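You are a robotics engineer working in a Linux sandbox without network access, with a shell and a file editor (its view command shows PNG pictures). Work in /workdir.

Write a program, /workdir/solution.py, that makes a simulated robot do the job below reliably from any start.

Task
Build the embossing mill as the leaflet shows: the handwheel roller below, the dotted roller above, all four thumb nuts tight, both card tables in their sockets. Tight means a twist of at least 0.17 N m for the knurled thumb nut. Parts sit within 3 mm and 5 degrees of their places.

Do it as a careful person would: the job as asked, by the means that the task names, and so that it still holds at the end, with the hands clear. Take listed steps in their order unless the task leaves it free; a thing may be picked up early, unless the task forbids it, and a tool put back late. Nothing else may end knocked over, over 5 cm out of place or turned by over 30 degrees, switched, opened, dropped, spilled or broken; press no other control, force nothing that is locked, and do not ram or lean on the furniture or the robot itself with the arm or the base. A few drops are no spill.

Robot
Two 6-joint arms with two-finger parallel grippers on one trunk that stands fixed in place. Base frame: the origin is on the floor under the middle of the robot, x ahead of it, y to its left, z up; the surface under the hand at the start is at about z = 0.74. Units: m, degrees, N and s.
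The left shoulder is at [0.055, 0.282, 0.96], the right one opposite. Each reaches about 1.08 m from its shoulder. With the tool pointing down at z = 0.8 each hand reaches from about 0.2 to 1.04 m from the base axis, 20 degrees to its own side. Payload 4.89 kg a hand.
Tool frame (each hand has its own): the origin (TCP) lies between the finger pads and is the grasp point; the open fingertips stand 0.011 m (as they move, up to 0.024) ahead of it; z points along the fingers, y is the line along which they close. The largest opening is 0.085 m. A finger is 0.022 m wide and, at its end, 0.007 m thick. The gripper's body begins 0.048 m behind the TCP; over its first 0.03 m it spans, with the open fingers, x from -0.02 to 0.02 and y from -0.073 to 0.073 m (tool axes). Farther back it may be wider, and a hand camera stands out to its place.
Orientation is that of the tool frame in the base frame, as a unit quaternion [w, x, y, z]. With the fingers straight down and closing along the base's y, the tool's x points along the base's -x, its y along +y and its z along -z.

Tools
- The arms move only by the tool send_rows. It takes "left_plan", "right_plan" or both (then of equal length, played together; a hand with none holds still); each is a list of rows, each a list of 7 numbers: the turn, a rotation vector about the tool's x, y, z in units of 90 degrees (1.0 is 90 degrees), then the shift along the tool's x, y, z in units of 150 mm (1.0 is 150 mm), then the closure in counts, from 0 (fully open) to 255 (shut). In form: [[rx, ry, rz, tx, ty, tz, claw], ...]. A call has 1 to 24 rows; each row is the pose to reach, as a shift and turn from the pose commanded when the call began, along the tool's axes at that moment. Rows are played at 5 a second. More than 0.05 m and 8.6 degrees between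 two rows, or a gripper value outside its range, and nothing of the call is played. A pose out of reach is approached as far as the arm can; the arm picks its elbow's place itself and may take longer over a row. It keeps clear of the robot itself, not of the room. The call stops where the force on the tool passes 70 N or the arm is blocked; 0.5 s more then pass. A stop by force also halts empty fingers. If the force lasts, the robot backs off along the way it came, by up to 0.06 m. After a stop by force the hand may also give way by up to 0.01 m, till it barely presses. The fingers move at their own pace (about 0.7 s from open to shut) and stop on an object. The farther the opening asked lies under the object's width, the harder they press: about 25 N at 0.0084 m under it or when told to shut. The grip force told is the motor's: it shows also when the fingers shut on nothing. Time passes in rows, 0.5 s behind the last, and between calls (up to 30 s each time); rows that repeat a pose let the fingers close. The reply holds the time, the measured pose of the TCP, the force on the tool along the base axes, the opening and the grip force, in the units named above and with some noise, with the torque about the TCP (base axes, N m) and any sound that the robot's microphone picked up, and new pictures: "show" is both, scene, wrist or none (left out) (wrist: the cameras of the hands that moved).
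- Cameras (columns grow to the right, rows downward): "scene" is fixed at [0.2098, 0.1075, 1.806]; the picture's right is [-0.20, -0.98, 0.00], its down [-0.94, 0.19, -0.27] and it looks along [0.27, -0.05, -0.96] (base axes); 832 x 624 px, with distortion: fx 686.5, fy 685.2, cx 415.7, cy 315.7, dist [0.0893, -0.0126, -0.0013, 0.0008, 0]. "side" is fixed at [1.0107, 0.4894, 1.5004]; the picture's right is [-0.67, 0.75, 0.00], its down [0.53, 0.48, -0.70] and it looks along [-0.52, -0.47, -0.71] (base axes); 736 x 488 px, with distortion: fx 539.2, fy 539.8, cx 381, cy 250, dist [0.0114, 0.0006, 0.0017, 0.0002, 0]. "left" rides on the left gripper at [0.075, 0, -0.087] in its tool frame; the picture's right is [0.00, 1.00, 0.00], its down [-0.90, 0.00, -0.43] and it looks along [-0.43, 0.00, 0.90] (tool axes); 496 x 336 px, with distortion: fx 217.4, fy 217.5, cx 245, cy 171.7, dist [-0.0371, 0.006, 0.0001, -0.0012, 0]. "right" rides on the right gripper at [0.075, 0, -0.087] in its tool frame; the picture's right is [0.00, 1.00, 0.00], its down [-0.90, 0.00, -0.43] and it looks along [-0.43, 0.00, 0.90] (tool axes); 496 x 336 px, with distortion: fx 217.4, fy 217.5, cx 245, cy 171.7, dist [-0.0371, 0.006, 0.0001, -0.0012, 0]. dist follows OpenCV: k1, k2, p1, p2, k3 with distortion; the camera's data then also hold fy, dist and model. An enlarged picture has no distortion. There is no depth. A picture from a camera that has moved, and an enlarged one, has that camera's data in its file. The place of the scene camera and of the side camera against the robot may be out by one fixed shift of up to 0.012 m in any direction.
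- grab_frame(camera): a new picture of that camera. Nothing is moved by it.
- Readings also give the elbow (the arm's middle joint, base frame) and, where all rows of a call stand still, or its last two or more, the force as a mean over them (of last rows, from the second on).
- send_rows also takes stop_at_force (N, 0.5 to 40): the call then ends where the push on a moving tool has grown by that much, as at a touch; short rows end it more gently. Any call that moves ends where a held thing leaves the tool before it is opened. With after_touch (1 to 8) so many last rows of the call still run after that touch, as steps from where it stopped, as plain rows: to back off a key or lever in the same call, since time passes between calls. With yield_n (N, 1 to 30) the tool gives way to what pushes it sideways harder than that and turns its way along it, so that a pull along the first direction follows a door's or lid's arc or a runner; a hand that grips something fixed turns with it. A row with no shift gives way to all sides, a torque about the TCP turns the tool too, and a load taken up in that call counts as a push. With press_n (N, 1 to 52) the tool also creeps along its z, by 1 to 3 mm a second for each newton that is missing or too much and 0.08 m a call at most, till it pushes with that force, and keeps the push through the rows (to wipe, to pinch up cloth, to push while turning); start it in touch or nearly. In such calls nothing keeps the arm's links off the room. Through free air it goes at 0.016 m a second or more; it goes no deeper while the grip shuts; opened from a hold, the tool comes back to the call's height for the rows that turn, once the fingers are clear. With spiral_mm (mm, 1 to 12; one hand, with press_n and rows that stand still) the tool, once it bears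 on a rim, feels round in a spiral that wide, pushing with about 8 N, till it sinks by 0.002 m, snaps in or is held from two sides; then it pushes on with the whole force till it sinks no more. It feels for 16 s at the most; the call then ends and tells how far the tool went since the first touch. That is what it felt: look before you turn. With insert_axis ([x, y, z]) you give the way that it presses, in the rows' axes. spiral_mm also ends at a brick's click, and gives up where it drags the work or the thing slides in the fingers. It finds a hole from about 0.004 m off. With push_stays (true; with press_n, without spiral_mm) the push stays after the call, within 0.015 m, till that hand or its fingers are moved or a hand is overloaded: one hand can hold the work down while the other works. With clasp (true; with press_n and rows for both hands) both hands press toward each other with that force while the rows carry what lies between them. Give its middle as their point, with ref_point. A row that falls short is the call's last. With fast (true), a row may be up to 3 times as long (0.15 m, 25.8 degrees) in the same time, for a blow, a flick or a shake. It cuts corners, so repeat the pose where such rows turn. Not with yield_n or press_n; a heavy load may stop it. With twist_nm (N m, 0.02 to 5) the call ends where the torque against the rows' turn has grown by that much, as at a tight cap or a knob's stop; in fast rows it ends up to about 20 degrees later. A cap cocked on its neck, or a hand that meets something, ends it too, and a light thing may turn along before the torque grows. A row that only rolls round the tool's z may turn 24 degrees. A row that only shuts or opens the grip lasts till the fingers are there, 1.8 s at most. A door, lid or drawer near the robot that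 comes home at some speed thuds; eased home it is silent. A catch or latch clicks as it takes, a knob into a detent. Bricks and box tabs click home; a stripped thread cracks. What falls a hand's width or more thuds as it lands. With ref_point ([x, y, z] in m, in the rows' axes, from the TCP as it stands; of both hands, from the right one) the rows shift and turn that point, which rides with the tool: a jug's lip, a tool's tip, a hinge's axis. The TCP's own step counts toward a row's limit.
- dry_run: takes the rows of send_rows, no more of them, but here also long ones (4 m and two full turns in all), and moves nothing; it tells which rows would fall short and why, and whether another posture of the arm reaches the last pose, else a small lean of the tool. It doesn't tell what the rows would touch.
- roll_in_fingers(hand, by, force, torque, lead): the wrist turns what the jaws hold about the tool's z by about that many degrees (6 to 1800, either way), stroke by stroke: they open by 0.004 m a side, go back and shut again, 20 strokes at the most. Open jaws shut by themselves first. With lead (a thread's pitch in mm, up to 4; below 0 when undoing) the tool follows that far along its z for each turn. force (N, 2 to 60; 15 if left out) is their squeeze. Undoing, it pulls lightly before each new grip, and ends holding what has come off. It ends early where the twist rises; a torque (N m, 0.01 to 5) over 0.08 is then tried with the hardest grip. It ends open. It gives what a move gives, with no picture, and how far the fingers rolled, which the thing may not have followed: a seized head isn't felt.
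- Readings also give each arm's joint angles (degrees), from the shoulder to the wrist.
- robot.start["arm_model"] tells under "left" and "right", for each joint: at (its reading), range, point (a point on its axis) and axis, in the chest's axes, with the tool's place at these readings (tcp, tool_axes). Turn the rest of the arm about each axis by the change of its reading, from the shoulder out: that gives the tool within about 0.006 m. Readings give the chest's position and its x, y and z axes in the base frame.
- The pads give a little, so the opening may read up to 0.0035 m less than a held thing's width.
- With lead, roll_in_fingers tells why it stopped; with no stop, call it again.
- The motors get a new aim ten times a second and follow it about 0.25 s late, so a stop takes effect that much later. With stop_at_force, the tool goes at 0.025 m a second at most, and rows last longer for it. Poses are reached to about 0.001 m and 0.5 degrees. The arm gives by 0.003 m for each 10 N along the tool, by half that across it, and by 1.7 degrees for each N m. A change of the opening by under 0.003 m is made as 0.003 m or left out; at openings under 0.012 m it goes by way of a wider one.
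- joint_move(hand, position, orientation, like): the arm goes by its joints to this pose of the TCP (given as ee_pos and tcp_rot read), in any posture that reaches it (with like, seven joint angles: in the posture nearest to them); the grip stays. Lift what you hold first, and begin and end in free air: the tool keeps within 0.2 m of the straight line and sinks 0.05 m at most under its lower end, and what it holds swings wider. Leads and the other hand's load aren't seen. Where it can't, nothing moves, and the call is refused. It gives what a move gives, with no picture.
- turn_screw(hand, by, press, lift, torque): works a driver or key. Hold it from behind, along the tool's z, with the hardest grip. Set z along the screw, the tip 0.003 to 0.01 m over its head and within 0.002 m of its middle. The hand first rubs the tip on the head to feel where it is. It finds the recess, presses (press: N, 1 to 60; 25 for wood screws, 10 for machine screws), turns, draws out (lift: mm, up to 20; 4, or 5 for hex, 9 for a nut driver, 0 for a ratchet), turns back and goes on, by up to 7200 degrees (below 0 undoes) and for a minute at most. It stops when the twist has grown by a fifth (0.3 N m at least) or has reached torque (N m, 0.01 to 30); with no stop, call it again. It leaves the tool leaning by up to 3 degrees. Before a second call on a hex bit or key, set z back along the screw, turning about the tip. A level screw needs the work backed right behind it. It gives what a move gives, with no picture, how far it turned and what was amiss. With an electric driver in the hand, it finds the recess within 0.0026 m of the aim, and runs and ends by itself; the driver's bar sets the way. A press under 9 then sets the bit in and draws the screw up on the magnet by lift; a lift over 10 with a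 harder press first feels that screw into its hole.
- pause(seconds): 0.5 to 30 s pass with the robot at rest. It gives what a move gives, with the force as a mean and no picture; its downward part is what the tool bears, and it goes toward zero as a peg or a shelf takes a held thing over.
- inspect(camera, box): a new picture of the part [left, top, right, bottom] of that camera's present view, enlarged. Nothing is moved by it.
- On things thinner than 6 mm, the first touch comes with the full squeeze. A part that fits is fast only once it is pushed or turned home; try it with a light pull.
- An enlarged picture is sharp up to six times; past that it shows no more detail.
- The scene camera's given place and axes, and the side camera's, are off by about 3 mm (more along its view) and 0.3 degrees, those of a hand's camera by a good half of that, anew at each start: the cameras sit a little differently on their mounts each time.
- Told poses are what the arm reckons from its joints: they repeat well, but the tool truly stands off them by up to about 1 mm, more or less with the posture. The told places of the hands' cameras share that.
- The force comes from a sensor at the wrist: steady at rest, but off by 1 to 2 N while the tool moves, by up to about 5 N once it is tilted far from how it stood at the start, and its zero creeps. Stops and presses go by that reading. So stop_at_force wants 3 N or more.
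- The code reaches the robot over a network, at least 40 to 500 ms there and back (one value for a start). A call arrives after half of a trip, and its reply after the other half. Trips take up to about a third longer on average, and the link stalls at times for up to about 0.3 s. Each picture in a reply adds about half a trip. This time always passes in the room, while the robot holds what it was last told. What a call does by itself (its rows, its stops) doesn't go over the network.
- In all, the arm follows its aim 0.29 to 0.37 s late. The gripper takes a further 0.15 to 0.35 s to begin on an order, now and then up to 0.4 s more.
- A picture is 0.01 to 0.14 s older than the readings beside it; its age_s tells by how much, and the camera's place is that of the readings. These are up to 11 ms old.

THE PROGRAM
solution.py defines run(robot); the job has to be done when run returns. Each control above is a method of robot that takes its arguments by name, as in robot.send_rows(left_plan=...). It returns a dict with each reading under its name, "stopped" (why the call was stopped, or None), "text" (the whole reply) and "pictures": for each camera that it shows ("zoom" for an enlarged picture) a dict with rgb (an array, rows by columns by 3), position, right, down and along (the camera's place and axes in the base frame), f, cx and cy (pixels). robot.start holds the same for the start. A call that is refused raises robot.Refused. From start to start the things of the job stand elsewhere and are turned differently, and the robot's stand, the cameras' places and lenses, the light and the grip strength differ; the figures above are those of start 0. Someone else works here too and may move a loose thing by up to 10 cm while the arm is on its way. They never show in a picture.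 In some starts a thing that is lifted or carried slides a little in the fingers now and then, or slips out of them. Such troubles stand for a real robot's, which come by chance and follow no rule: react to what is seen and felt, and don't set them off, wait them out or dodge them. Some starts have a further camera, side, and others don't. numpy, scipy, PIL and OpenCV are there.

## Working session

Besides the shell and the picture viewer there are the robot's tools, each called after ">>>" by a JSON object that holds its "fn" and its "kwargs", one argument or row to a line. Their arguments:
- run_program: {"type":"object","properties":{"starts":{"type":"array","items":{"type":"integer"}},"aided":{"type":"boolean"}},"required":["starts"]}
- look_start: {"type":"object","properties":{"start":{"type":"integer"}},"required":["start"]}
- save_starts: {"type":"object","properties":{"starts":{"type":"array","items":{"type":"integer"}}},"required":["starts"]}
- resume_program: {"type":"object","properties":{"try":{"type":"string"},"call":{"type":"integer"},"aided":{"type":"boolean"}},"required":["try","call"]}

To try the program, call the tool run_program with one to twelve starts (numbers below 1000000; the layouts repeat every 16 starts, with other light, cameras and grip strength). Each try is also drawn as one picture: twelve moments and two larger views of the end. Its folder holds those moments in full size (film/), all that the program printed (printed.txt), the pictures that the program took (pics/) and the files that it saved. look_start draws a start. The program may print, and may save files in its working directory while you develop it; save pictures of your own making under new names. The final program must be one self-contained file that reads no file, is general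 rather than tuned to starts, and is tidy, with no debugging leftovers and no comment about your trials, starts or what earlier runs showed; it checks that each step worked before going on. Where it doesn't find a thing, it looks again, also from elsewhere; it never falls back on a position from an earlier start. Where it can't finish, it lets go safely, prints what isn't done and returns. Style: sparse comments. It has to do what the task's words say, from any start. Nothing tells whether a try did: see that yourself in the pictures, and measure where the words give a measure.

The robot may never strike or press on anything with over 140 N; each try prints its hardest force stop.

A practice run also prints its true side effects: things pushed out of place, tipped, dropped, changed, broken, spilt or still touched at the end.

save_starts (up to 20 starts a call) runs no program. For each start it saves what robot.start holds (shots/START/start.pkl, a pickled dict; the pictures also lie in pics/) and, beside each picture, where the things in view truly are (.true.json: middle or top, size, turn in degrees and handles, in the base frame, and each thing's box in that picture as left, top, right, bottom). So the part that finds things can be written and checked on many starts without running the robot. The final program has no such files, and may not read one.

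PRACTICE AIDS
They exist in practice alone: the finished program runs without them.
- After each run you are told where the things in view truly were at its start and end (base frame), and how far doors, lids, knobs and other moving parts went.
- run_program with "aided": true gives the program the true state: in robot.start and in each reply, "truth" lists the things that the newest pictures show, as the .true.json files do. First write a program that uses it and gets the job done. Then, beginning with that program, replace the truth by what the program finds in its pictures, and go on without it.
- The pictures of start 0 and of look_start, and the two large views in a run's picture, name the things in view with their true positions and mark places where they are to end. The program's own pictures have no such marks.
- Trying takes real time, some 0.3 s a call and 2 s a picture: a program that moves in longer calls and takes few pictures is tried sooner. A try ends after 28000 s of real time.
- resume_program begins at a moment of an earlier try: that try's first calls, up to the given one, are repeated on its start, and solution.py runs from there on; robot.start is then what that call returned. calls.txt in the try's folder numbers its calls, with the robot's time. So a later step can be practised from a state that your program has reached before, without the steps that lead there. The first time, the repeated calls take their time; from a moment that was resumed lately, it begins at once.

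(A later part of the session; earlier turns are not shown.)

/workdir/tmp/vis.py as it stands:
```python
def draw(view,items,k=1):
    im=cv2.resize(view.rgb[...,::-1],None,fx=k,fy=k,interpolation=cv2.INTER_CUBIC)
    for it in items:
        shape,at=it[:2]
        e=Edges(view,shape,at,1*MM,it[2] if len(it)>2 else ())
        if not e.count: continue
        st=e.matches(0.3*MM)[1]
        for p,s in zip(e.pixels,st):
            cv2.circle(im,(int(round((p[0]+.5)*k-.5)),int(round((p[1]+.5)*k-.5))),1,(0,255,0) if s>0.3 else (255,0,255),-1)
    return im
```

```bash
cd /workdir && cat src/f_*.py; cat tmp/dev.py; cat mk.sh
```

```text
# ---------------------------------------------------------------- choosing grasps and ways

Load = namedtuple("Load", "kind held width")
Plan = namedtuple("Plan", "cost grasp opening goal")
BOARD_RIM = BOARD.skin[BOARD.distance(BOARD.skin * (1.01, 1.005, 1)) > MM / 4]


@functools.lru_cache(64)
def gripper_corners(width):
    return gripper_shape(width, True).dotted(0.025)


def tilt(tool):
    return np.degrees(np.arccos(np.clip(-tool[..., 2, 2], -1, 1)))


def release(width):
    return min(width + 9 * MM, WIDEST)


class Room:
    """What an arm must keep clear of. Room to things that are known exactly counts double."""

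    def __init__(self, arm, site, loose):
        self.arm, self.site = arm, site
        self.exact = np.vstack([apply(site.board, BOARD_RIM)] + [apply(at, shape.skin) for shape, at in site.solids])
        self.rough = np.vstack([np.zeros((0, 3))] + [apply(p.at, p.kind.skin) for p in loose])
        self.ceiling = self.rough[:, 2].max(initial=self.exact[:, 2].max()) + 0.014

    def walls(self, points):
        """Distance from the wall on the right and from where the leaflet may stand."""
        x, y, z = apply(inv(self.site.board), points).T
        return np.minimum(y + 0.655, np.max([0.135 + 0.48 * z - 0.88 * x, np.abs(y) - 0.27, z - 0.26], axis=0))

    def around(self, shape, at, reach):
        """Room between a posed shape and the things on the table."""
        room = np.inf
        for points, worth in ((self.exact, 2), (self.rough, 1)):
            near = points[np.square(points - at[:3, 3]).sum(1) < reach ** 2]
            room = min(room, worth * shape.distance(apply(inv(at), near)).min(initial=np.inf))
        return room

    def clearance(self, tool, width):
        corners = apply(tool, gripper_corners(width))
        room = min(2 * self.site.over_ground(corners).min(), self.walls(corners).min() / 5)
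        if room < MM:
            return room
        return min(room, self.around(gripper_shape(width, True), tool, 0.1 + tilt(tool) * 0.002))

    def admits(self, tool):
        """Whether the arm reaches the pose with its wrist clear of everything."""
        wrist = self.arm.posture(tool)[2]
        return (self.arm.reaches(tool) and self.walls(wrist).min() > 0.08
                and self.site.over_ground(wrist[1:]).min() > 0.125 and cdist(wrist, self.exact[::4]).min() > 0.07)

    def raised(self, tool, load):
        """The pose, lifted till the gripper and its load pass over everything."""
        points = gripper_corners(load.width if load else self.arm.opening)
        if load:
            points = np.vstack([points, apply(load.held, load.kind.skin)])
        return shifted(tool, EZ * max(self.ceiling - apply(tool, points)[:, 2].min(), 0))

    def route(self, start, target, load):
        """The way up from start, and across to the target or to a safe height over it."""
        first, last = self.raised(start, load), self.raised(target, load)
        across = self.arm.path(first, last, 0.04)[:-1]
        return [first] + [self.raised(self.arm.outward(t), load) for t in across] + [last]

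    def passable(self, tools, load=None):
        """Whether the arm could go from pose to pose, with the load from the first one on."""
        starts, loads = [self.arm.at] + tools, [self.arm.load] + [load] * len(tools)
        return self.arm.could(*[self.route(a, b, carried) + [b] for a, b, carried in zip(starts, tools, loads)])

    def penalty(self, tool, width, opening):
        """What it costs to close or open the jaws at this pose, and to come and go along the fingers."""
        if not (self.admits(tool) and self.arm.reaches(shifted(tool, EZ * 0.11))):
            return np.inf
        room = np.inf
        for back, w in [(0, width), (0, opening)] + [(0.015, opening), (0.035, opening)] * int(tilt(tool) > 5):
            room = min(room, self.clearance(tool @ pose((0, 0, -back)), w))
            if room < MM:
                return np.inf
        return 40 * max(1 - room / (7 * MM), 0) ** 2 + 100 * gap(tool, self.arm.outward(tool))

    def plan(self, kind, start, goals, grasps, chance=0.0):
        """The best grasp to take a part from start (None: it is held) to one of the goals (cost, pose)."""
        @functools.lru_cache(None)
        def picking(i):
            grasp = grasps[i]
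            if start is None:
                return 0.0, None
            own = apply(inv(grasp.at), kind.skin)
            openings = [(min(grasp.width + more * MM, WIDEST), cost) for more, cost in ((16, 0), (9, 2))]
            if min(gripper_shape(w, True).distance(own).min() for w in (grasp.width + 3 * MM, openings[0][0])) < MM:
                return np.inf, None
            return min((cost + self.penalty(start @ grasp.at, grasp.width, w), w) for w, cost in openings)

        def effort(tools, weight):
            yaw = np.degrees(np.arctan2(tools[..., 1, 0] + tools[..., 0, 1], tools[..., 1, 1] - tools[..., 0, 0]))
            return np.where(tilt(tools) < 61, weight * tilt(tools) ** 2 + 0.02 * np.abs(yaw), np.inf)

        poses = np.array([g.at for g in grasps])
        costs = np.array([g.cost for g in grasps]) + chance * RNG.random(len(grasps))
        if start is not None:
            costs += effort(start @ poses, 0.005)
        costs = np.array([costs + cost + effort(goal @ poses, 0.008) for cost, goal in goals])
        plans, checked = [Plan(np.inf, None, None, None)], 0
        for j, i in zip(*np.unravel_index(np.argsort(costs, axis=None), costs.shape)):
            bound = plans[min(len(plans), 8) - 1].cost
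            if costs[j, i] >= min(bound, plans[0].cost + 15) or checked > (300 if len(plans) > 1 else 1500):
                break
            cost, opening = picking(i)
            if costs[j, i] + cost < bound:
                grasp, goal, checked = grasps[i], goals[j][1], checked + 1
                cost += costs[j, i] + self.penalty(goal @ grasp.at, grasp.width, release(grasp.width))
                if cost < bound:
                    plans = sorted(plans + [Plan(cost, grasp, opening, goal)], key=lambda p: p.cost)
        for plan in plans[:-1]:
            tools = [at @ plan.grasp.at for at in (start, plan.goal) if at is not None]
            if self.passable(tools, Load(kind, inv(plan.grasp.at), plan.grasp.width)):
                return plan
        return None

    def spots(self, kind):
        """Free places on the board where a part can be laid down, as goals. Upright is cheapest."""
        rests = [(0, np.eye(3))] + [(0, t[:3, :3]) for t in kind.twins if t[2, 2] < 0][:1]
        rests += [(80, turn(EY if kind is TABLE else EX, a)) for a in (-90, 90) if kind.axis != 1]
        grid = np.mgrid[-0.16:0.041:0.02, -0.3:0.301:0.02, 0:1].reshape(3, -1).T
        bias = 0.03 * grid[:, 1] * self.arm.side
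        grid, things = apply(self.site.board, grid), np.vstack([self.exact[::3], self.rough[::3]])
        free, goals = cdist(grid[:, :2], things[:, :2]).min(1) + bias, []
        for _ in range(5):
            spot = grid[free.argmax()]
            free[np.linalg.norm(grid - spot, axis=1) < 0.07] = -1
            for (cost, rest), yaw in itertools.product(rests, range(0, 360, 30)):
                rot = turn(EZ, yaw) @ rest
                goal = pose(spot + EZ * (2 * MM - (kind.skin @ rot[2]).min()), rot)
                room = self.around(kind.shape, shifted(goal, EZ * MM), 0.15)
                if room > 6 * MM:
                    goals.append((cost + 0.1 / room, goal))
        return goals


# ================================================================ DEV
import pickle, sys, time, traceback
np.set_printoptions(precision=1, suppress=True, linewidth=220)
DEV = dict(log=None, job=None, rec=None, depth=0)


def log(*a):
    rec = DEV['rec']
    print(f"{len(rec.calls):4d} {rec.clock:6.0f} " + ' ' * DEV['depth'], *a, file=DEV['log'], flush=True)


def show(t):
    job = DEV['job']
    base = job.arm.board if job.arm.board is not None else np.eye(4)
    t = inv(base) @ t
    return f"{t[:3, 3] * 1000} z{t[:3, 2] * 57.3} h{heading(t[:3, 1]):.1f}"


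def brief(v):
    if isinstance(v, Part): return f"<{v.kind.name} {show(v.at)} s{v.score:.2f}>"
    if isinstance(v, Plan): return f"<cost {v.cost:.0f} w{v.grasp.width * 1000:.0f}/{(v.opening or 0) * 1000:.0f} at{v.grasp.at[:3, 3] * 1000} tilt{tilt(v.goal @ v.grasp.at):.0f} goal {show(v.goal)}>"
    if isinstance(v, (Kind, Arm)): return v.name
    if isinstance(v, np.ndarray) and v.shape == (4, 4): return show(v) if v[2, 3] > 0.5 else f"{v[:3, 3] * 1000}"
    if isinstance(v, (float, np.floating)): return f"{v:.4f}"
    if isinstance(v, (bool, int, str, np.bool_)) or v is None: return str(v)
    return '.'


class Rec:
    def __init__(self, robot):
        self.r, self.start, self.Refused, self.calls, self.clock = robot, robot.start, robot.Refused, [], 0

    def __getattr__(self, name):
        def call(**kw):
            try:
                o = getattr(self.r, name)(**kw)
            except self.Refused as e:
                self.calls.append((name, kw, str(e)))
                log('REFUSED', name, str(e)[:300])
                raise
            slim = dict(o)
            slim['pictures'] = {k: {a: b for a, b in p.items() if a != 'rgb'} for k, p in o.get('pictures', {}).items()}
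            self.calls.append((name, kw, slim))
            self.clock = o.get('clock', self.clock)
            if name == 'dry_run':
                if 'fall short' in o['text']: log('- dry', o['text'][:130])
            elif name not in ('inspect', 'grab_frame'):
                h = kw.get('hand') or ('left' if 'left_plan' in kw else 'right' if 'right_plan' in kw else DEV['job'].arm.name)
                at = pose(o[h + '_ee_pos'], Rotation.from_quat(np.roll(o[h + '_tcp_rot'], -1)).as_matrix())
                opts = {k: v for k, v in kw.items() if not k.endswith('plan') and k not in ('hand', 'insert_axis')}
                extra = [l for l in o['text'].split('\n') if not l.startswith(('clock', 'left_', 'right_', 'chest ', 'left joints', 'right joints')) and l != o['stopped']]
                log('-', name[:4], h[0], len(kw.get(h + '_plan', [])), opts or '', show(at), f"w{o[h + '_width'] * 1000:.1f} g{o[h + '_finger_force']:.0f}",
                    np.array(o[h + '_force']), (o['stopped'] or '')[:90], *[l[:250] for l in extra])
            return o
        return call


def traced(owner, name):
    f = getattr(owner, name)

    def g(self, *a, **kw):
        log(name, *map(brief, a))
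        DEV['depth'] += 1
        t0 = time.process_time()
        try:
            out = f(self, *a, **kw)
        except Trouble as e:
            log('TROUBLE', name, e)
            raise
        finally:
            DEV['depth'] -= 1
        if out is not None or name == 'plan':
            log('=', name, brief(out), f"cpu {time.process_time() - t0:.1f}")
        if name == 'survey':
            for p in self.loose: log('   ', brief(p))
        if name == 'begin':
            for arm in self.arms: log('   base', arm.board[:3, 3] * 1000, round(heading(arm.board[:3, 0]), 2), 'mount', arm.mount[:3, 3] * 1000)
        if name == 'aim':
            log('   drift', self.drift[:2, 3] * 1000, round(heading(self.drift[:3, 0]), 2), DEV.get('sup'))
        if name == 'feel_load':
            log('   held', self.arm.load.held[:3, 3] * 1000, np.degrees(Rotation.from_matrix(self.arm.load.held[:3, :3]).as_rotvec()))
        return out
    setattr(owner, name, g)


for _n in [n for n in vars(Job) if n in ('begin survey examine pick feel_load aim lower insert lay_down seen_in_place tighten fit_one '
                                          'clear_hand search search_mill move_aside set_down_free').split()]:
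    traced(Job, _n)
traced(Room, 'plan')
_refit, _init, _run, _print = refit, Job.__init__, run, print


def refit(views, kind, at, *a, **kw):
    out, who = _refit(views, kind, at, *a, **kw), sys._getframe(1).f_code.co_name
    if who == '<genexpr>' or who == '<listcomp>': who = sys._getframe(2).f_code.co_name
    if who not in ('identify', 'fitted', 'gather', 'examine'):
        log('  fit', who, f"s{out.score:.2f} d{(out.at[:3, 3] - at[:3, 3]) * 1000} a{angle(at, out.at):.1f}")
    return out


def _job_init(self, robot):
    _init(self, robot)
    DEV['job'] = self


Job.__init__ = _job_init


def run(robot):
    DEV['log'], DEV['rec'] = DEV['log'] or open('log.txt', 'w'), Rec(robot)
    try:
        _run(DEV['rec'])
    except Exception:
        traceback.print_exc(file=DEV['log'])
        print(traceback.format_exc()[-500:])
    finally:
        DEV['log'].flush()
        if DEV['log'] is not sys.stdout:
            pickle.dump(dict(start=robot.start, calls=DEV['rec'].calls), open('rec.pkl', 'wb'))
        print('clock', DEV['rec'].clock, 'calls', len(DEV['rec'].calls))


class Abort(Exception):
    pass


_search, _sight, _identify = Job.search, Job.sight_base, identify


def _limited(self, *a):
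    DEV['n'] = DEV.get('n', 0) + 1
    if DEV['n'] > LIMIT:
        raise Abort('too many troubles')
    return _search(self, *a)


def _sighted(self, views, covers):
    base = _sight(self, views, covers)
    DEV['sup'] = np.round(support(views, BASE, base, self.site.covers()[1:] + covers), 2).tolist()
    return base


def identify(*a):
    out = _identify(*a)
    log('  identified', brief(out))
    return out


Job.search, Job.sight_base = _limited, _sighted
LIMIT = 9
cd /workdir; cat src/[a-g]_*.py > solution.py; for f in "$@"; do cat tmp/$f.py >> solution.py; done; python3 -c "import solution" && wc -l solution.py
```

```bash
cd /workdir && cat src/g_*.py
```

```text
# ---------------------------------------------------------------- the job

TABLE_TOP, NUT_TORQUE = 0.74, 0.25


def spot_base(camera):
    """The pose of the green base as this camera sees it, or None."""
    lo, hi = np.array([0.1, -0.6, TABLE_TOP + 0.027]), np.array([1.1, 0.6, 0])
    top, filled = overhead([camera.picture()], lo, hi, 1000)
    green = cv2.morphologyEx(np.uint8(filled & (likeness(top.log, GREEN) > 0.5)), cv2.MORPH_OPEN, np.ones((5, 5)))
    blobs = cv2.findContours(green, cv2.RETR_EXTERNAL, cv2.CHAIN_APPROX_SIMPLE)[0]
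    for blob in sorted(blobs, key=cv2.contourArea, reverse=True)[:2]:
        (u, v), (w, h), spin = cv2.minAreaRect(blob)
        yaw = (90 - spin + 90 * (w > h)) % 180 - 90
        at = pose((lo[0] + u * MM, hi[1] - v * MM, TABLE_TOP + 9 * MM), turn(EZ, yaw))
        views, basis = [camera.picture(box(at[:3, 3] + 0.04 * EZ, (0.1, 0.1, 0.05)))], freedom((5, 5, 0), (0, 0, 2))
        at = polish(views, BASE, search(views, BASE, at, basis), basis)
        if support(views, BASE, at, slack=0.6)[0] > 0.35 and min(w, h) > 100:
            return at
    return None


class Job:
    def __init__(self, robot):
        self.robot, self.scene = robot, Camera(robot, "scene")
        self.arms = [Arm(robot, hand) for hand in HANDS]
        self.arm, self.drift, self.astray = self.arms[0], np.eye(4), False
        self.loose, self.doubts, self.built, self.cleared = [], [], [], []

    @property
    def site(self):
        return Site(self.arm.board, self.drift, self.built)

    def free_slots(self, kind):
        return [slot for slot in kind.slots if not any(slot is taken for _, taken in self.built)]

    # -------- moving about

    def room(self, but=None):
        return Room(self.arm, self.site, [p for p in self.loose if p is not but])

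    def travel(self, target):
        """Goes up, and across to the target or to a safe height over it."""
        arm = self.arm
        first, *rest = self.room().route(arm.at, target, arm.load)
        try:
            if gap(arm.at, first) > 5 * MM:
                arm.move(first, step=0.03)
        except Short:
            arm.move(shifted(arm.outward(first), 0.02 * EX), step=0.02)
        arm.move(*rest)

    def park(self):
        """Takes the hand out of the scene camera's way."""
        x, z = (0.76, 0.36) if self.scene.wide.eye[0] < 0.5 else (0.42, 0.48)
        aside = pose((x, self.arm.board[1, 3] + (0.52 if self.arm.side > 0 else -0.38), TABLE_TOP + z), DOWN)
        if gap(self.arm.at, aside) > 0.02:
            self.travel(aside)

    def use(self, arm):
        if arm is not self.arm:
            self.park()
            self.arm = arm

    def look(self, point, half, pitches=(-5, 30), distance=0.25, counts=(1, 1), yaws=(0, 45, -45, 90, -90, 135, -135)):
        """Pictures of a box from as many sides as there are pitches; none where the arm can't get there."""
        arm, room, views = self.arm, self.room(), []
        for more, yaw in itertools.product((0, 0.05), yaws):
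            tools = [arm.vantage(point, yaw * arm.side, pitch, distance + more) for pitch in pitches]
            if all(room.admits(t) and room.clearance(t, WIDEST) > 5 * MM for t in tools) and room.passable(tools):
                arm.opening = WIDEST
                for tool in tools:
                    self.travel(tool)
                    views += arm.tiles(point, half, counts)
                break
        return views

    # -------- finding things

    def find_base(self):
        for lift in (0, 0.1, 0.1):
            for arm in self.arms if lift else ():
                arm.move(shifted(arm.at, (0.05, 0, lift)))
            for camera in [self.scene] + self.arms:
                seen = spot_base(camera)
                if seen is not None:
                    return seen, camera
        raise Trouble("the base isn't to be seen")

    def begin(self):
        """Finds the base, and measures by it how each camera truly sits."""
        seen, camera = self.find_base()
        for arm in self.arms:
            arm.board = seen
        for arm in self.arms[::-1]:
            self.use(arm)
            middle, views = arm.board[:3, 3] + 0.04 * EZ, []
            for yaw, pitch in ((-85, 0), (-85, 40), (0, 45), (85, 40), (85, 0)):
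                views += self.look(middle, (0.058, 0.083, 0.04), [pitch], yaws=(yaw, 0.7 * yaw, 0.4 * yaw))
            if len(views) < 3:
                raise Trouble("the base is out of reach")
            arm.board, arm.mount = calibrate(views, BASE, search(views, BASE, seen, freedom((7, 7, 2), (0, 0, 1))))
            if support(views, BASE, arm.board, slack=0.5)[0] < 0.3:
                raise Trouble("the base doesn't look as it should")
        self.park()
        seen = seen if camera is self.scene else spot_base(self.scene)
        if seen is not None:
            told = self.scene.wide.told
            self.scene.mount = inv(told) @ shifted(told, self.arm.board[:3, 3] - seen[:3, 3])

    def note_base(self, base):
        moved = inv(self.arm.board) @ base
        self.drift = pose(moved[:3, 3] * (1, 1, 0), turn(EZ, heading(moved[:3, 0])))

    def lacks(self, kind):
        return sum(p.kind is kind and p.score > SURE for p in self.loose) < len(self.free_slots(kind))

    def survey(self, thorough=False):
        """Finds the loose parts with the scene camera, and with the hands' cameras where that won't do."""
        def collect():
            finders = [Finder(views, self.site, point - half, point + half) for views, point, half in sights]
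            self.loose = gather(finders, {k: len(self.free_slots(k)) for k in KINDS if self.free_slots(k)}, self.doubts)

        self.park()
        middle = self.arm.board[:3, 3] + (-0.045, 0, 0.012)
        sights = [(self.scene.tiles(middle, (0.255, 0.52, 0), (2, 4)), middle, np.array([0.23, 0.49, 0]))]
        collect()
        if thorough or any(map(self.lacks, KINDS)):
            for arm in sorted(self.arms, key=lambda a: a is not self.arm):
                self.use(arm)
                for y, width in ((0.1, 0.13), (0.35, 0.2)):
                    point, half = middle + y * arm.side * EY, np.array([0.23, width, 0])
                    views = self.look(point, half + (0.03, 0.03, 0), [0], 0.38, (2, 2))
                    sights += [(views, point, half)] if views else []
            collect()

    def search_mill(self, kind):
        """Looks for a part that has come to lie on the mill itself."""
        middle = self.site.base[:3, 3] + 0.04 * EZ
        views = self.look(middle, (0.09, 0.125, 0.04), distance=0.27, counts=(1, 2))
        if views:
            hints = [self.site.base @ shifted(s, EZ * up) for s in self.free_slots(kind) for up in (0, kind.rise)]
            others = [p for p in self.loose if p.score > SURE]
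            part = identify(views, self.site, kind, middle, np.array([0.075, 0.105, 0]), others, hints)
            if part.score > 0.48:
                self.loose = [p for p in self.loose if self.site.possible(p, [part])] + [part._replace(score=1.0)]

    def search(self, kind, troubles):
        """Finds everything anew, looking the harder the more often that was needed."""
        self.park()
        seen = spot_base(self.scene)
        if seen is not None and (gap(seen, self.site.base) > 3 * MM or angle(seen, self.site.base) > 2):
            self.note_base(seen)
        self.survey(thorough=troubles % 3 == 2)
        if self.astray or self.lacks(kind):
            self.search_mill(kind)
        self.astray = False
        tables = [p for p in self.loose if p.kind is TABLE and p.score > SURE and all(gap(p.at, c) > 0.02 for c in self.cleared)]
        if kind is NUT and troubles > 1 and tables and not any(p.kind is NUT and p.score > SURE for p in self.loose):
            self.move_aside(min(tables, key=lambda p: min((gap(p.at, d.at) for d in self.doubts), default=0)))
            self.doubts = []
            self.survey()

    def examine(self, rough):
        """Looks at a part from close by. Gives its exact pose, and corrects those of its neighbours."""
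        kind, point, site = rough.kind, rough.at[:3, 3], self.site
        half = max(1.25 * kind.shape.size + 0.008, 0.04)
        views = self.look(point, (half, half, 0))
        if not views:
            return None
        others = [p for p in self.loose if p is not rough]
        part = identify(views, site, kind, point, np.array([0.03, 0.03, 0]), [p for p in others if p.score > SURE], [rough.at])
        self.doubts.append(rough._replace(score=0.2 if part.score < 0.4 else 0.02))
        if part.score < 0.4:
            raise Trouble(f"the {kind.name} isn't where it seemed to be")
        self.loose, covers = [part], site.covers([part])
        for other in others:
            if support(views, other.kind.shape, other.at, covers)[1] > 60:
                fit = refit(views, other.kind, other.at, freedom((2, 2, 3), (4, 4, 2)), covers)
                other = other._replace(at=fit.at) if fit.score > 0.45 else other
            self.loose += [other] if site.possible(other, [part]) else []
        return part

    def sight_base(self, views, covers):
        """The base's pose as these views show it."""
        site = self.site
        basis = freedom((0.5, 0.5, 0.25), (0, 0, 0.1))
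        base = polish(views, BASE, site.base, basis, site.covers()[1:] + covers, (1.2, 1, 0.7, 0.5, 0.3, 0.2, 0.2))
        self.note_base(base)
        return base

    # -------- handling

    def pick(self, part, plan):
        arm, kind, width = self.arm, part.kind, plan.grasp.width
        before = part.at @ plan.grasp.at @ pose((0, 0, -0.045))
        self.travel(before)
        arm.opening = plan.opening
        arm.move(before)
        views = [arm.picture(apply(part.at, 1.3 * kind.skin))]
        fit = refit(views, kind, part.at, freedom((0.7, 0.7, 0.1), (0, 0, 0.3)), self.site.covers())
        if fit.score < 0.33 or gap(fit.at, part.at) > 2.5 * MM:
            raise Trouble(f"the {kind.name} has moved")
        tool = fit.at @ plan.grasp.at
        if arm.move(tool, step=0.005, stop_at_force=6) and gap(arm.at, tool) > 2.5 * MM:
            raise Trouble(f"the fingers met something on their way to the {kind.name}")
        arm.jaws(width - 10 * MM)
        if not arm.holds(width):
            raise Trouble(f"the fingers missed the {kind.name}")
        arm.load, self.astray = Load(kind, inv(arm.at) @ fit.at, width), True
        self.loose = [p for p in self.loose if p is not part]
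        if arm.move(shifted(arm.at, EZ * 0.015), step=0.005, stop_at_force=18):
            self.let_go()
            raise Trouble(f"the {kind.name} doesn't come free")

    def feel_load(self):
        """Measures how the part sits in the fingers. Gives the picture."""
        arm, (kind, held, width) = self.arm, self.arm.load
        if not arm.holds(width):
            raise Trouble(f"the {kind.name} has slipped out")
        at, axes = arm.at @ held, arm.at[:3, :3]
        views = [arm.picture(apply(at, 1.1 * kind.skin + 4 * MM * np.sign(kind.skin)))]
        calm = refit(views, kind, at, freedom((0.7, 0.4, 0.25), (0.3, 0.7, 0.3), axes))
        slid = [refit(views, kind, at, freedom((4, 0.4, 4), (1, 6, 0.5), axes)) for _ in range(3)]
        fit = max(slid + [calm], key=lambda f: f.score * (1.2 if f is calm else 1))
        if fit.score < 0.3:
            raise Trouble(f"the {kind.name} doesn't sit in the fingers as it should")
        arm.load = Load(kind, inv(arm.at) @ fit.at, width)
        return views[0]

    def aim(self, goal):
        """Measures the held part and the base from one place. Gives the tool pose that seats the part."""
        arm, close = self.arm, self.feel_load()
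        view = arm.picture(box(apply(self.site.base, goal[:3, 3] * (0.5, 0.5, 0) + 0.04 * EZ), (0.06, 0.07, 0.03)))
        view.pose = close.pose
        return self.sight_base([view], [(arm.load.kind.shape, arm.at @ arm.load.held, MM)]) @ goal @ inv(arm.load.held)

    def lower(self, seat, spiral):
        """Brings the load down till the tool is at this height. Tells whether it got there."""
        arm, kind = self.arm, self.arm.load.kind
        if kind.entry < 0.02:
            arm.move(shifted(arm.at, EZ * (seat - 0.5 * MM - arm.at[2, 3])), step=MM, stop_at_force=4)
        before = np.inf
        while seat + 1.8 * MM < arm.at[2, 3] < before - MM and arm.holds(arm.load.width):
            before = arm.at[2, 3]
            arm.press(kind.push, spiral)
        return arm.at[2, 3] <= seat + 1.8 * MM

    def let_go(self):
        arm = self.arm
        arm.jaws(release(arm.load.width if arm.load else arm.read("width")))
        arm.load = None
        arm.move(arm.at @ pose((0, 0, -0.035)), step=0.015)

    def insert(self, goal):
        """Sets the held part on its place; goal is its pose on the base."""
        arm, kind = self.arm, self.arm.load.kind
        self.travel(self.site.base @ goal @ inv(arm.load.held))
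        for spiral in (3, 4, 5):
            seated, room = self.aim(goal), self.room()
            if room.clearance(seated, arm.load.width) < -3 * MM or not room.admits(seated):
                raise Trouble(f"the {kind.name} has turned in the fingers")
            arm.move(shifted(seated, EZ * (kind.entry + 5 * MM)), step=0.01)
            seated = self.aim(goal)
            arm.move(shifted(seated, EZ * (kind.entry + 3 * MM)))
            if self.lower(seated[2, 3], spiral):
                return self.let_go()
            arm.move(shifted(arm.at, EZ * (seated[2, 3] + kind.entry + 6 * MM - arm.at[2, 3])), step=0.005)
        raise Trouble(f"the {kind.name} doesn't go into its place")

    def lay_down(self, goal, above=0.012):
        arm, (kind, held, _) = self.arm, self.arm.load
        tool = goal @ inv(held)
        self.travel(tool)
        arm.move(shifted(tool, EZ * above), step=0.03)
        arm.move(shifted(tool, -EZ * above / 2), step=MM, stop_at_force=4)
        self.loose.append(Part(kind, arm.at @ held, 1.0))
        self.let_go()
        self.astray = False

    def clear_hand(self):
        """Lays down what the hand still holds, and opens it."""
        arm = self.arm
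        if arm.load and arm.holds(arm.load.width):
            (kind, held, width), room = arm.load, self.room()
            plan = room.plan(kind, None, room.spots(kind), [Grasp(inv(held), width, 0)])
            if plan:
                return self.lay_down(plan.goal, 0.025)
            arm.move(shifted(arm.at, -EZ * 0.12), step=2 * MM, stop_at_force=4)
        if arm.load or arm.read("finger_force") > 5:
            self.let_go()

    def tighten(self, slot):
        """Turns the nut that sits on this stud till it is tight."""
        arm, width, seat = self.arm, NUT.grasps[0].width, self.site.base @ slot
        upright = [swing(arm.at[:3, 2], -EZ) @ arm.at[:3, :3], DOWN]
        above = min((pose(seat[:3, 3] + 0.06 * EZ, rot) for rot in upright), key=lambda t: not arm.reaches(t))
        arm.opening, self.astray = release(width), True
        self.travel(above)
        views = [arm.picture(box(seat[:3, 3], 0.022))]
        nut = refit(views, NUT, shifted(seat, EZ * NUT.rise), freedom((0.2, 0.2, 2), 0))
        rise = nut.at[2, 3] - seat[2, 3]
        if nut.score < 0.35 or rise > NUT.rise + 4 * MM:
            raise Trouble("the thumb nut doesn't sit on its stud")
        lowest = seat[2, 3] + fingertip(width) - 3 * MM
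        arm.move(pose((*seat[:2, 3], lowest + np.clip(rise, 0, NUT.rise)), above[:3, :3]), step=0.005, stop_at_force=6)
        for _ in range(5):
            lead = 1.0 if arm.at[2, 3] > lowest + MM else 0.1
            arm.reply = self.robot.roll_in_fingers(hand=arm.name, by=1200, force=15, torque=NUT_TORQUE, lead=lead)
            if "rose to the torque" in arm.reply["text"]:
                return self.let_go()
        self.let_go()
        raise Trouble("the thumb nut doesn't get tight")

    def seen_in_place(self, kind, slot):
        """Whether the present view, or else a look from two sides, shows the part on its place."""
        place, half = self.site.base @ slot, np.abs(kind.skin).max(0)
        views = [self.arm.picture(box(place[:3, 3], 1.2 * half + 5 * MM))]
        for again in (True, False):
            fit = refit(views, kind, place, freedom((0.5, 0.5, 1), 0.4), self.site.covers())
            if fit.score > 0.35 and kind.sits(fit.at, place):
                return True
            if again:
                views = self.look(place[:3, 3], np.maximum(half, (0.05, 0.05, 0.01))) or views
                place = self.sight_base(views, [(kind.shape, place, MM)]) @ slot
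        return False

    # -------- the steps

    def approach(self, part):
        """Examines a part with each arm that can, the nearer one first."""
        side = part.at[1, 3] - self.arm.board[1, 3] + 0.04 * self.arm.side
        for arm in sorted(self.arms, key=lambda a: -a.side * side):
            self.use(arm)
            found = self.examine(part)
            if found:
                part = found
                yield part

    def set_down_free(self, part, chance=0.0):
        """Takes a part to a free spot, as nearly upright as can be. Tells whether there was a way."""
        plan = self.room(part).plan(part.kind, part.at, self.room().spots(part.kind), part.kind.grasps, chance)
        if plan:
            self.pick(part, plan)
            self.travel(plan.goal @ inv(self.arm.load.held))
            self.feel_load()
            self.lay_down(plan.goal)
            self.cleared.append(plan.goal)
        return bool(plan)

    def move_aside(self, part):
        if not any(self.set_down_free(p) for p in self.approach(part)):
            raise Trouble(f"the {part.kind.name} is in the way")

    def carry_home(self, part, chance):
        """Takes a part to one of its places, if there is a good way. Gives that place."""
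        kind, base, side = part.kind, self.site.base, self.arm.side
        slots = sorted(self.free_slots(kind), key=lambda s: -s[1, 3] * side)
        for slot in slots:
            if kind.sits(part.at, base @ slot, kind.rise):
                self.loose = [p for p in self.loose if p is not part]
                return slot
        goals = [(3.0 * (s[1, 3] * side < 0), base @ shifted(s, EZ * kind.rise) @ t) for s in slots[:2] for t in kind.twins]
        plan = self.room(part).plan(kind, part.at, goals, kind.grasps, chance)
        if not plan or plan.cost > 70:
            return None
        self.pick(part, plan)
        self.insert(inv(base) @ plan.goal)
        return min(slots, key=lambda s: gap(base @ s, plan.goal))

    def fit_one(self, kind, chance):
        """Fits one part of this kind, or brings it or what blocks it to a better place."""
        def liking(p):
            near = (p.at[1, 3] - self.arm.board[1, 3]) * self.arm.side > -0.04
            return p.score + 0.1 * near * (p.score > SURE + 0.08) + 0.01 * chance * RNG.random()

        part = max((p for p in self.loose if p.kind is kind), key=liking, default=None)
        if part is None:
            raise Trouble(f"no {kind.name} is to be seen")
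        for part in self.approach(part):
            slot = self.carry_home(part, chance)
            if slot is not None:
                if kind is NUT:
                    self.tighten(slot)
                self.travel(self.arm.at)
                if not self.seen_in_place(kind, slot):
                    raise Trouble(f"the {kind.name} isn't on its place")
                self.built.append((kind, slot))
                self.astray = False
                return
            if self.set_down_free(part, chance):
                return
        others = [(p.kind.shape.distance(apply(inv(p.at) @ part.at, kind.skin)).min(), p) for p in self.loose if p is not part]
        room, nearest = min(others, key=lambda o: o[0] + 0.002 * chance * RNG.random(), default=(np.inf, None))
        if room > 0.06:
            raise Trouble(f"there is no way to take the {kind.name}")
        self.move_aside(nearest)

    def fit_all(self, kind):
        troubles, troubled = 0, False
        for _ in range(len(kind.slots) + 16):
            try:
                if troubled:
                    self.clear_hand()
                    self.search(kind, troubles)
                self.fit_one(kind, np.clip(4.0 * (troubles - 1), 0, 12))
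                troubled = False
            except (Trouble, self.robot.Refused) as why:
                print(f"{why}; trying again")
                troubles, troubled = troubles + 1, True
            if not self.free_slots(kind):
                return
        raise Trouble(f"the {kind.name} couldn't be fitted")

    def build(self):
        self.begin()
        self.survey()
        for kind in KINDS:
            self.fit_all(kind)

    def retire(self):
        if self.arm.board is not None:
            self.clear_hand()
            self.park()


def run(robot):
    job = Job(robot)
    for step in (job.build, job.retire):
        try:
            step()
        except (Trouble, robot.Refused) as why:
            print(f"stopped: {why}")
    missing = [kind.name for kind in KINDS for _ in job.free_slots(kind)]
    print(f"not done: {', '.join(missing)}" if missing else "all parts are fitted and the nuts are tight")
```

```bash
cd /workdir && cat tmp/t23.py tmp/t22.py tmp/rl.py tmp/lib.py; cat tmp/t18.py
```

```text
exec(open('tmp/rl.py').read())
import re
ims=[]
for r in sys.argv[1:]:
    d=glob.glob('runs/'+r.replace('_','_start'))[0]; F=Fake(d); job=Job(F)
    if not os.path.exists(d+'/cal.pkl'): continue
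    base,job.scene.mount,arms=pickle.load(open(d+'/cal.pkl','rb'))
    for a,(b,m) in zip(job.arms,arms): a.board,a.mount=b,m
    for l in open(d+'/log.txt'):
        m=re.match(r' *(\d+) +\d+ +examine <(thumb nut) \[([^\]]*)\]',l)
        if not m: continue
        c=int(m.group(1)); cs=[i+1 for i in range(c,min(c+5,len(F.calls))) if F.calls[i][0]=='inspect' and F.calls[i][1]['camera']!='scene'][:2]
        if len(cs)<2: continue
        vs=[view(job,F,i) for i in cs]; arm=job.arms[HANDS.index(F.calls[cs[0]-1][1]['camera'])]
        p=np.array(m.group(3).split(),float); t0=time.time()
        site=Site(arm.board,built=[(k,s) for k in KINDS[:5] for s in k.slots])
        f=identify(vs,site,NUT,apply(arm.board,p*MM),np.array([.03,.03,0]),[])
        print(r,c,p,apply(inv(arm.board),f.at[:3,3])*1000,round(between(f.at[:3,2],EZ)),round(f.score,2),round(time.time()-t0,1))
        im=draw(vs[1],[(NUT.shape,f.at)]); cv2.putText(im,f'{r} {f.score:.2f}',(5,20),0,.7,(0,255,255),2); ims.append(im)
ims+=[ims[0]*0]*(-len(ims)%5)
cv2.imwrite('tmp/a.jpg',cv2.resize(np.vstack([np.hstack(ims[i:i+5]) for i in range(0,len(ims),5)]),None,fx=.65,fy=.65,interpolation=cv2.INTER_AREA))
exec(open('tmp/lib.py').read())
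KN={{'lower block':'lower bearing block','thumb nut':'knurled thumb nut'}.get(k.name,k.name):k for k in KINDS}
res=[]
for r in RUNS[int(sys.argv[1])::int(sys.argv[2])]:
    D=load(r); C=pickle.load(open(r+'/cal.pkl','rb'))
    for k in D:
        if k.startswith('look') and k.endswith('_0'):
            t=D[k]['thing']; h=D[k]['hand']; kind=KN[t['name']]; zs=[D[k],D[k[:-1]+'1']]; vs=[View(z,C[h][1]) for z in zs]
            for v,z in zip(vs,zs): v.covers=[(gripper_shape(.085),z['tool'],MM)]
            t0=time.time(); p=identify(vs,Site(C[h][0]),kind,np.array(t['centre'])+RNG.normal(0,.004,3),np.array([.03,.03,0]),[])
            c=apply(p.at,(0,-.016*(kind.name[0]=='h'),0)); d=(c-t['centre'])*1000-(C[h][0][:3,3]-D['B'][:3,3])*1000
            tl=between(p.at[:3,2],EZ) if kind.axis!=1 else abs(90-between(p.at[:3,1],EZ))
            if kind.name[0]=='s': tl=min(tl,180-tl)
            res.append((kind.name,p.score,*d,tl-t['tilt'],time.time()-t0))
            if np.linalg.norm(d)>2.2 or abs(tl-t['tilt'])>2.5 or p.score<.45:
                print('  ',r[-2:],k,kind.name,round(p.score,2),d,'tilt',round(tl,1),t['tilt']); cv2.imwrite(f'tmp/bad{r[-2:]}_{k}.jpg',np.vstack([draw(v,[(kind.shape,p.at)]) for v in vs]))
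for k in KINDS:
    a=np.array([x[1:] for x in res if x[0]==k.name]); print(k.name,'score',np.percentile(a[:,0],[0,10,50]),'d',np.median(a[:,1:4],0),a[:,1:4].std(0),'t',a[:,-1].mean().round(1),a[:,-1].max().round(1))
exec(open('tmp/lib.py').read())
exec(open('src/g_job.py').read())
exec(open('tmp/replay.py').read())
def started(r):
    """Job after begin(), from a recorded try (cached calibration)."""
    r=glob.glob('runs/'+r.replace('_','_start'))[0]; F=Fake(r); job=Job(F)
    if not os.path.exists(r+'/cal.pkl'):
        job.begin(); pickle.dump((job.base,job.scene.mount,[(a.base,a.mount) for a in job.arms]),open(r+'/cal.pkl','wb'))
    job.base,job.scene.mount,arms=pickle.load(open(r+'/cal.pkl','rb'))
    for a,(b,m) in zip(job.arms,arms): a.base,a.mount=b,m
    return job,F
def view(job,F,call):
    n,kw,o=F.calls[call-1]; cam=job.scene if kw['camera']=='scene' else job.arms[HANDS.index(kw['camera'])]
    v=View(F.reply(call-1)['pictures']['zoom'],cam.mount)
    if cam is not job.scene:
        cam.reply=[c[2] for c in F.calls[:call] if c[0]!='inspect' and isinstance(c[2],dict)][-1]
        v.covers=[(gripper_shape(cam.read('width')),cam.at,MM)]
    return v
def surveys(F):
    s=[i+1 for i,c in enumerate(F.calls) if c[0]=='inspect' and c[1]['camera']=='scene']
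    return [c for c in s if all(c+k in s for k in range(8)) and c-1 not in s]
import pickle,glob,time,os,sys
exec(''.join(open(f).read() for f in sorted(glob.glob('src/[a-f]_*.py')))+open('tmp/vis.py').read())
from mont import mont
np.set_printoptions(precision=2,suppress=True,linewidth=220)
RUNS=sorted(glob.glob('runs/00[89]_start*'),key=lambda r:int(r.split('start')[1])%16)
def load(r):
    D=pickle.load(open(r+'/views.pkl','rb'))
    D['B']=pose(np.array([t for t in D['truth'] if t['name']=='mill base'][0]['centre'])-[0,0,.047]); D['parts']=[t for t in D['truth'] if t['name'] not in('mill base','grey work board','embossing mill leaflet')]
    return D
"""survey test: true vs false candidates"""
import pickle,glob,time,os,sys,json
exec(''.join(open(f).read() for f in sorted(glob.glob('src/[a-d]_*.py')))+open('tmp/vis.py').read())
np.set_printoptions(precision=2,suppress=True,linewidth=220)
NAME={'lower block':'lower bearing block','thumb nut':'knurled thumb nut'}
exec(open('tmp/replay.py').read())
def truth(n): return json.load(open(f'shots/{n%16}/pics/000_scene.true.json'))['things']
def cases():
    for r in sorted(glob.glob('runs/00[89]_start*'),key=lambda r:int(r.split('start')[1])%16):
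        def f(r=r):
            D=pickle.load(open(r+'/views.pkl','rb')); B=pose(np.array([t for t in D['truth'] if t['name']=='mill base'][0]['centre'])-[0,0,.047])
            sb=View(D['sbase']); fr=freedom((7,7,0),(0,0,1)); f=polish([sb],BASE,search([sb],BASE,B,fr),fr)
            vs=[View(D[f's{i}']) for i in range(8)]
            for v in vs: v.pose=shifted(v.pose,B[:3,3]-f[:3,3])
            return vs,B,D['truth']
        yield r[5:],f
    for r in sorted(glob.glob('runs/01[02]_start*')):
        def f(r=r):
            F=Fake(r); s=[i for i,c in enumerate(F.calls) if c[0]=='inspect' and c[1]['camera']=='scene']
            c=[c for c in s if all(c+k in s for k in range(8)) and c+8 not in s][0]
            T=truth(int(r.split('start')[1])); B=pose(np.array([t for t in T if t['name']=='mill base'][0]['centre'])-[0,0,.047])
            sb=View(F.reply(1)['pictures']['zoom']); fr=freedom((7,7,0),(0,0,1)); f=polish([sb],BASE,search([sb],BASE,B,fr),fr)
            vs=[View(F.reply(c+k)['pictures']['zoom']) for k in range(8)]
            for v in vs: v.pose=shifted(v.pose,B[:3,3]-f[:3,3])
            return vs,B,T
        yield r[5:],f
if __name__=='__main__':
  for name,f in list(cases())[int(sys.argv[1])::int(sys.argv[2])]:
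    vs,B,T=f(); b=B[:3,3]; t0=time.time(); DBG.clear()
    F=Finder(vs,Site(B),b+[-.275,-.49,0],b+[.18,.49,0]); P=gather([F],{k:len(k.slots) for k in KINDS},[]); print(name[-5:],round(time.time()-t0),end=' ')
    for k in KINDS:
        Tk=[t for t in T if t['name']==NAME.get(k.name,k.name)]
        dist=lambda g,t:np.linalg.norm((apply(g.at,(0,-.016*(k.name[0]=='h'),0))-t['centre'])[:2])*1000
        true=[max([d for d in DBG if d[0].kind is k and dist(d[0],t)<10],key=lambda d:d[0].score,default=None) for t in Tk]
        false=max([d for d in DBG if d[0].kind is k and min([dist(d[0],t) for t in Tk]+[999])>max(k.shape.size*1000,25)],key=lambda d:d[0].score,default=None)
        fmt=lambda d:'--' if d is None else f'{d[0].score*100:.0f}'
        print(k.name[:2],*map(fmt,true),'/'+fmt(false),end='  ')
        if k is NUT:
            w=min(true,key=lambda d:d[0].score if d else -1)
            print('(',np.array(w[1:]) if w else '',np.array(false[1:]) if false else '',((false[0].at[:2,3]-b[:2])*1000).astype(int) if false else '',')',end=' ')
    print(flush=True)
    pickle.dump([(p.kind.name,p.at,p.score) for p in P],open(f'tmp/sv_{name}.pkl','wb'))
```

```bash
cd /workdir && time python3 tmp/t23.py 012_144 012_147 012_157 2>&1 | head -60
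```

```text
012_144 351 [100.1 235.6   7.9] [ 97.87 258.22  14.31] 89 0.53 1.9
012_144 386 [-65.1 164.1  -2.7] [-72.58 151.68   8.23] 0 0.41 6.3
012_144 421 [-14.1 256.9   6.6] [-14.61 257.91   7.05] 0 0.49 3.3
012_144 452 [-200.5  302.5   10.5] [-207.52  313.19    9.07] 90 0.44 6.3
012_144 469 [  21.2 -113.3   11.4] [ 26.07 -94.77 111.39] 81 0.7 5.6
012_144 474 [  8.7 -82.2  19.4] [-11.19 -92.97  70.13] 92 0.52 5.7
012_147 284 [ -91.1 -105.2    7.1] [ -90.59 -104.9     8.29] 0 0.53 1.7
012_147 319 [   9.9 -458.9    2.6] [   9.9 -458.9    2.6] 0 0.0 0.7
012_147 332 [ 36.9 228.5   7. ] [ 36.37 226.24   7.5 ] 0 0.48 6.4
012_147 363 [-126.2  234.     7.2] [-125.85  232.49    8.13] 0 0.48 3.2
012_147 399 [  35.1 -459.2    2.7] [  35.1 -459.2    2.7] 0 0.0 0.7
012_147 437 [-201.5  299.7   10.3] [-195.04  306.06   77.98] 84 0.64 6.5
012_157 236 [ 91.7 -33.8   9.6] [ 96.5  -32.13   7.35] 0 0.64 1.8
012_157 280 [-21.2 391.9   2.9] [-22.93 393.8   -2.88] 0 0.49 2.8
012_157 315 [ 97.  128.    5.8] [ 97.35 126.62   7.59] 0 0.54 1.7
012_157 351 [ 12.5 -93.2  30.9] [ 15.27 -95.34  31.58] 88 0.65 5.7
012_157 356 [  17.  -107.6   26.8] [ -0.41 -92.44  82.59] 90 0.31 5.8
012_157 395 [44.9 59.1 25. ] [27.66 69.78 87.81] 0 0.52 5.9
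012_157 408 [-13.4 -91.4  29.1] [  -7.49 -105.98   77.07] 92 0.59 5.6
012_157 413 [ -0.  -93.8   8.1] [ 28.47 -70.06  95.19] 7 0.71 5.2
real	1m25.231s
user	1m24.953s
sys	0m0.351s
```

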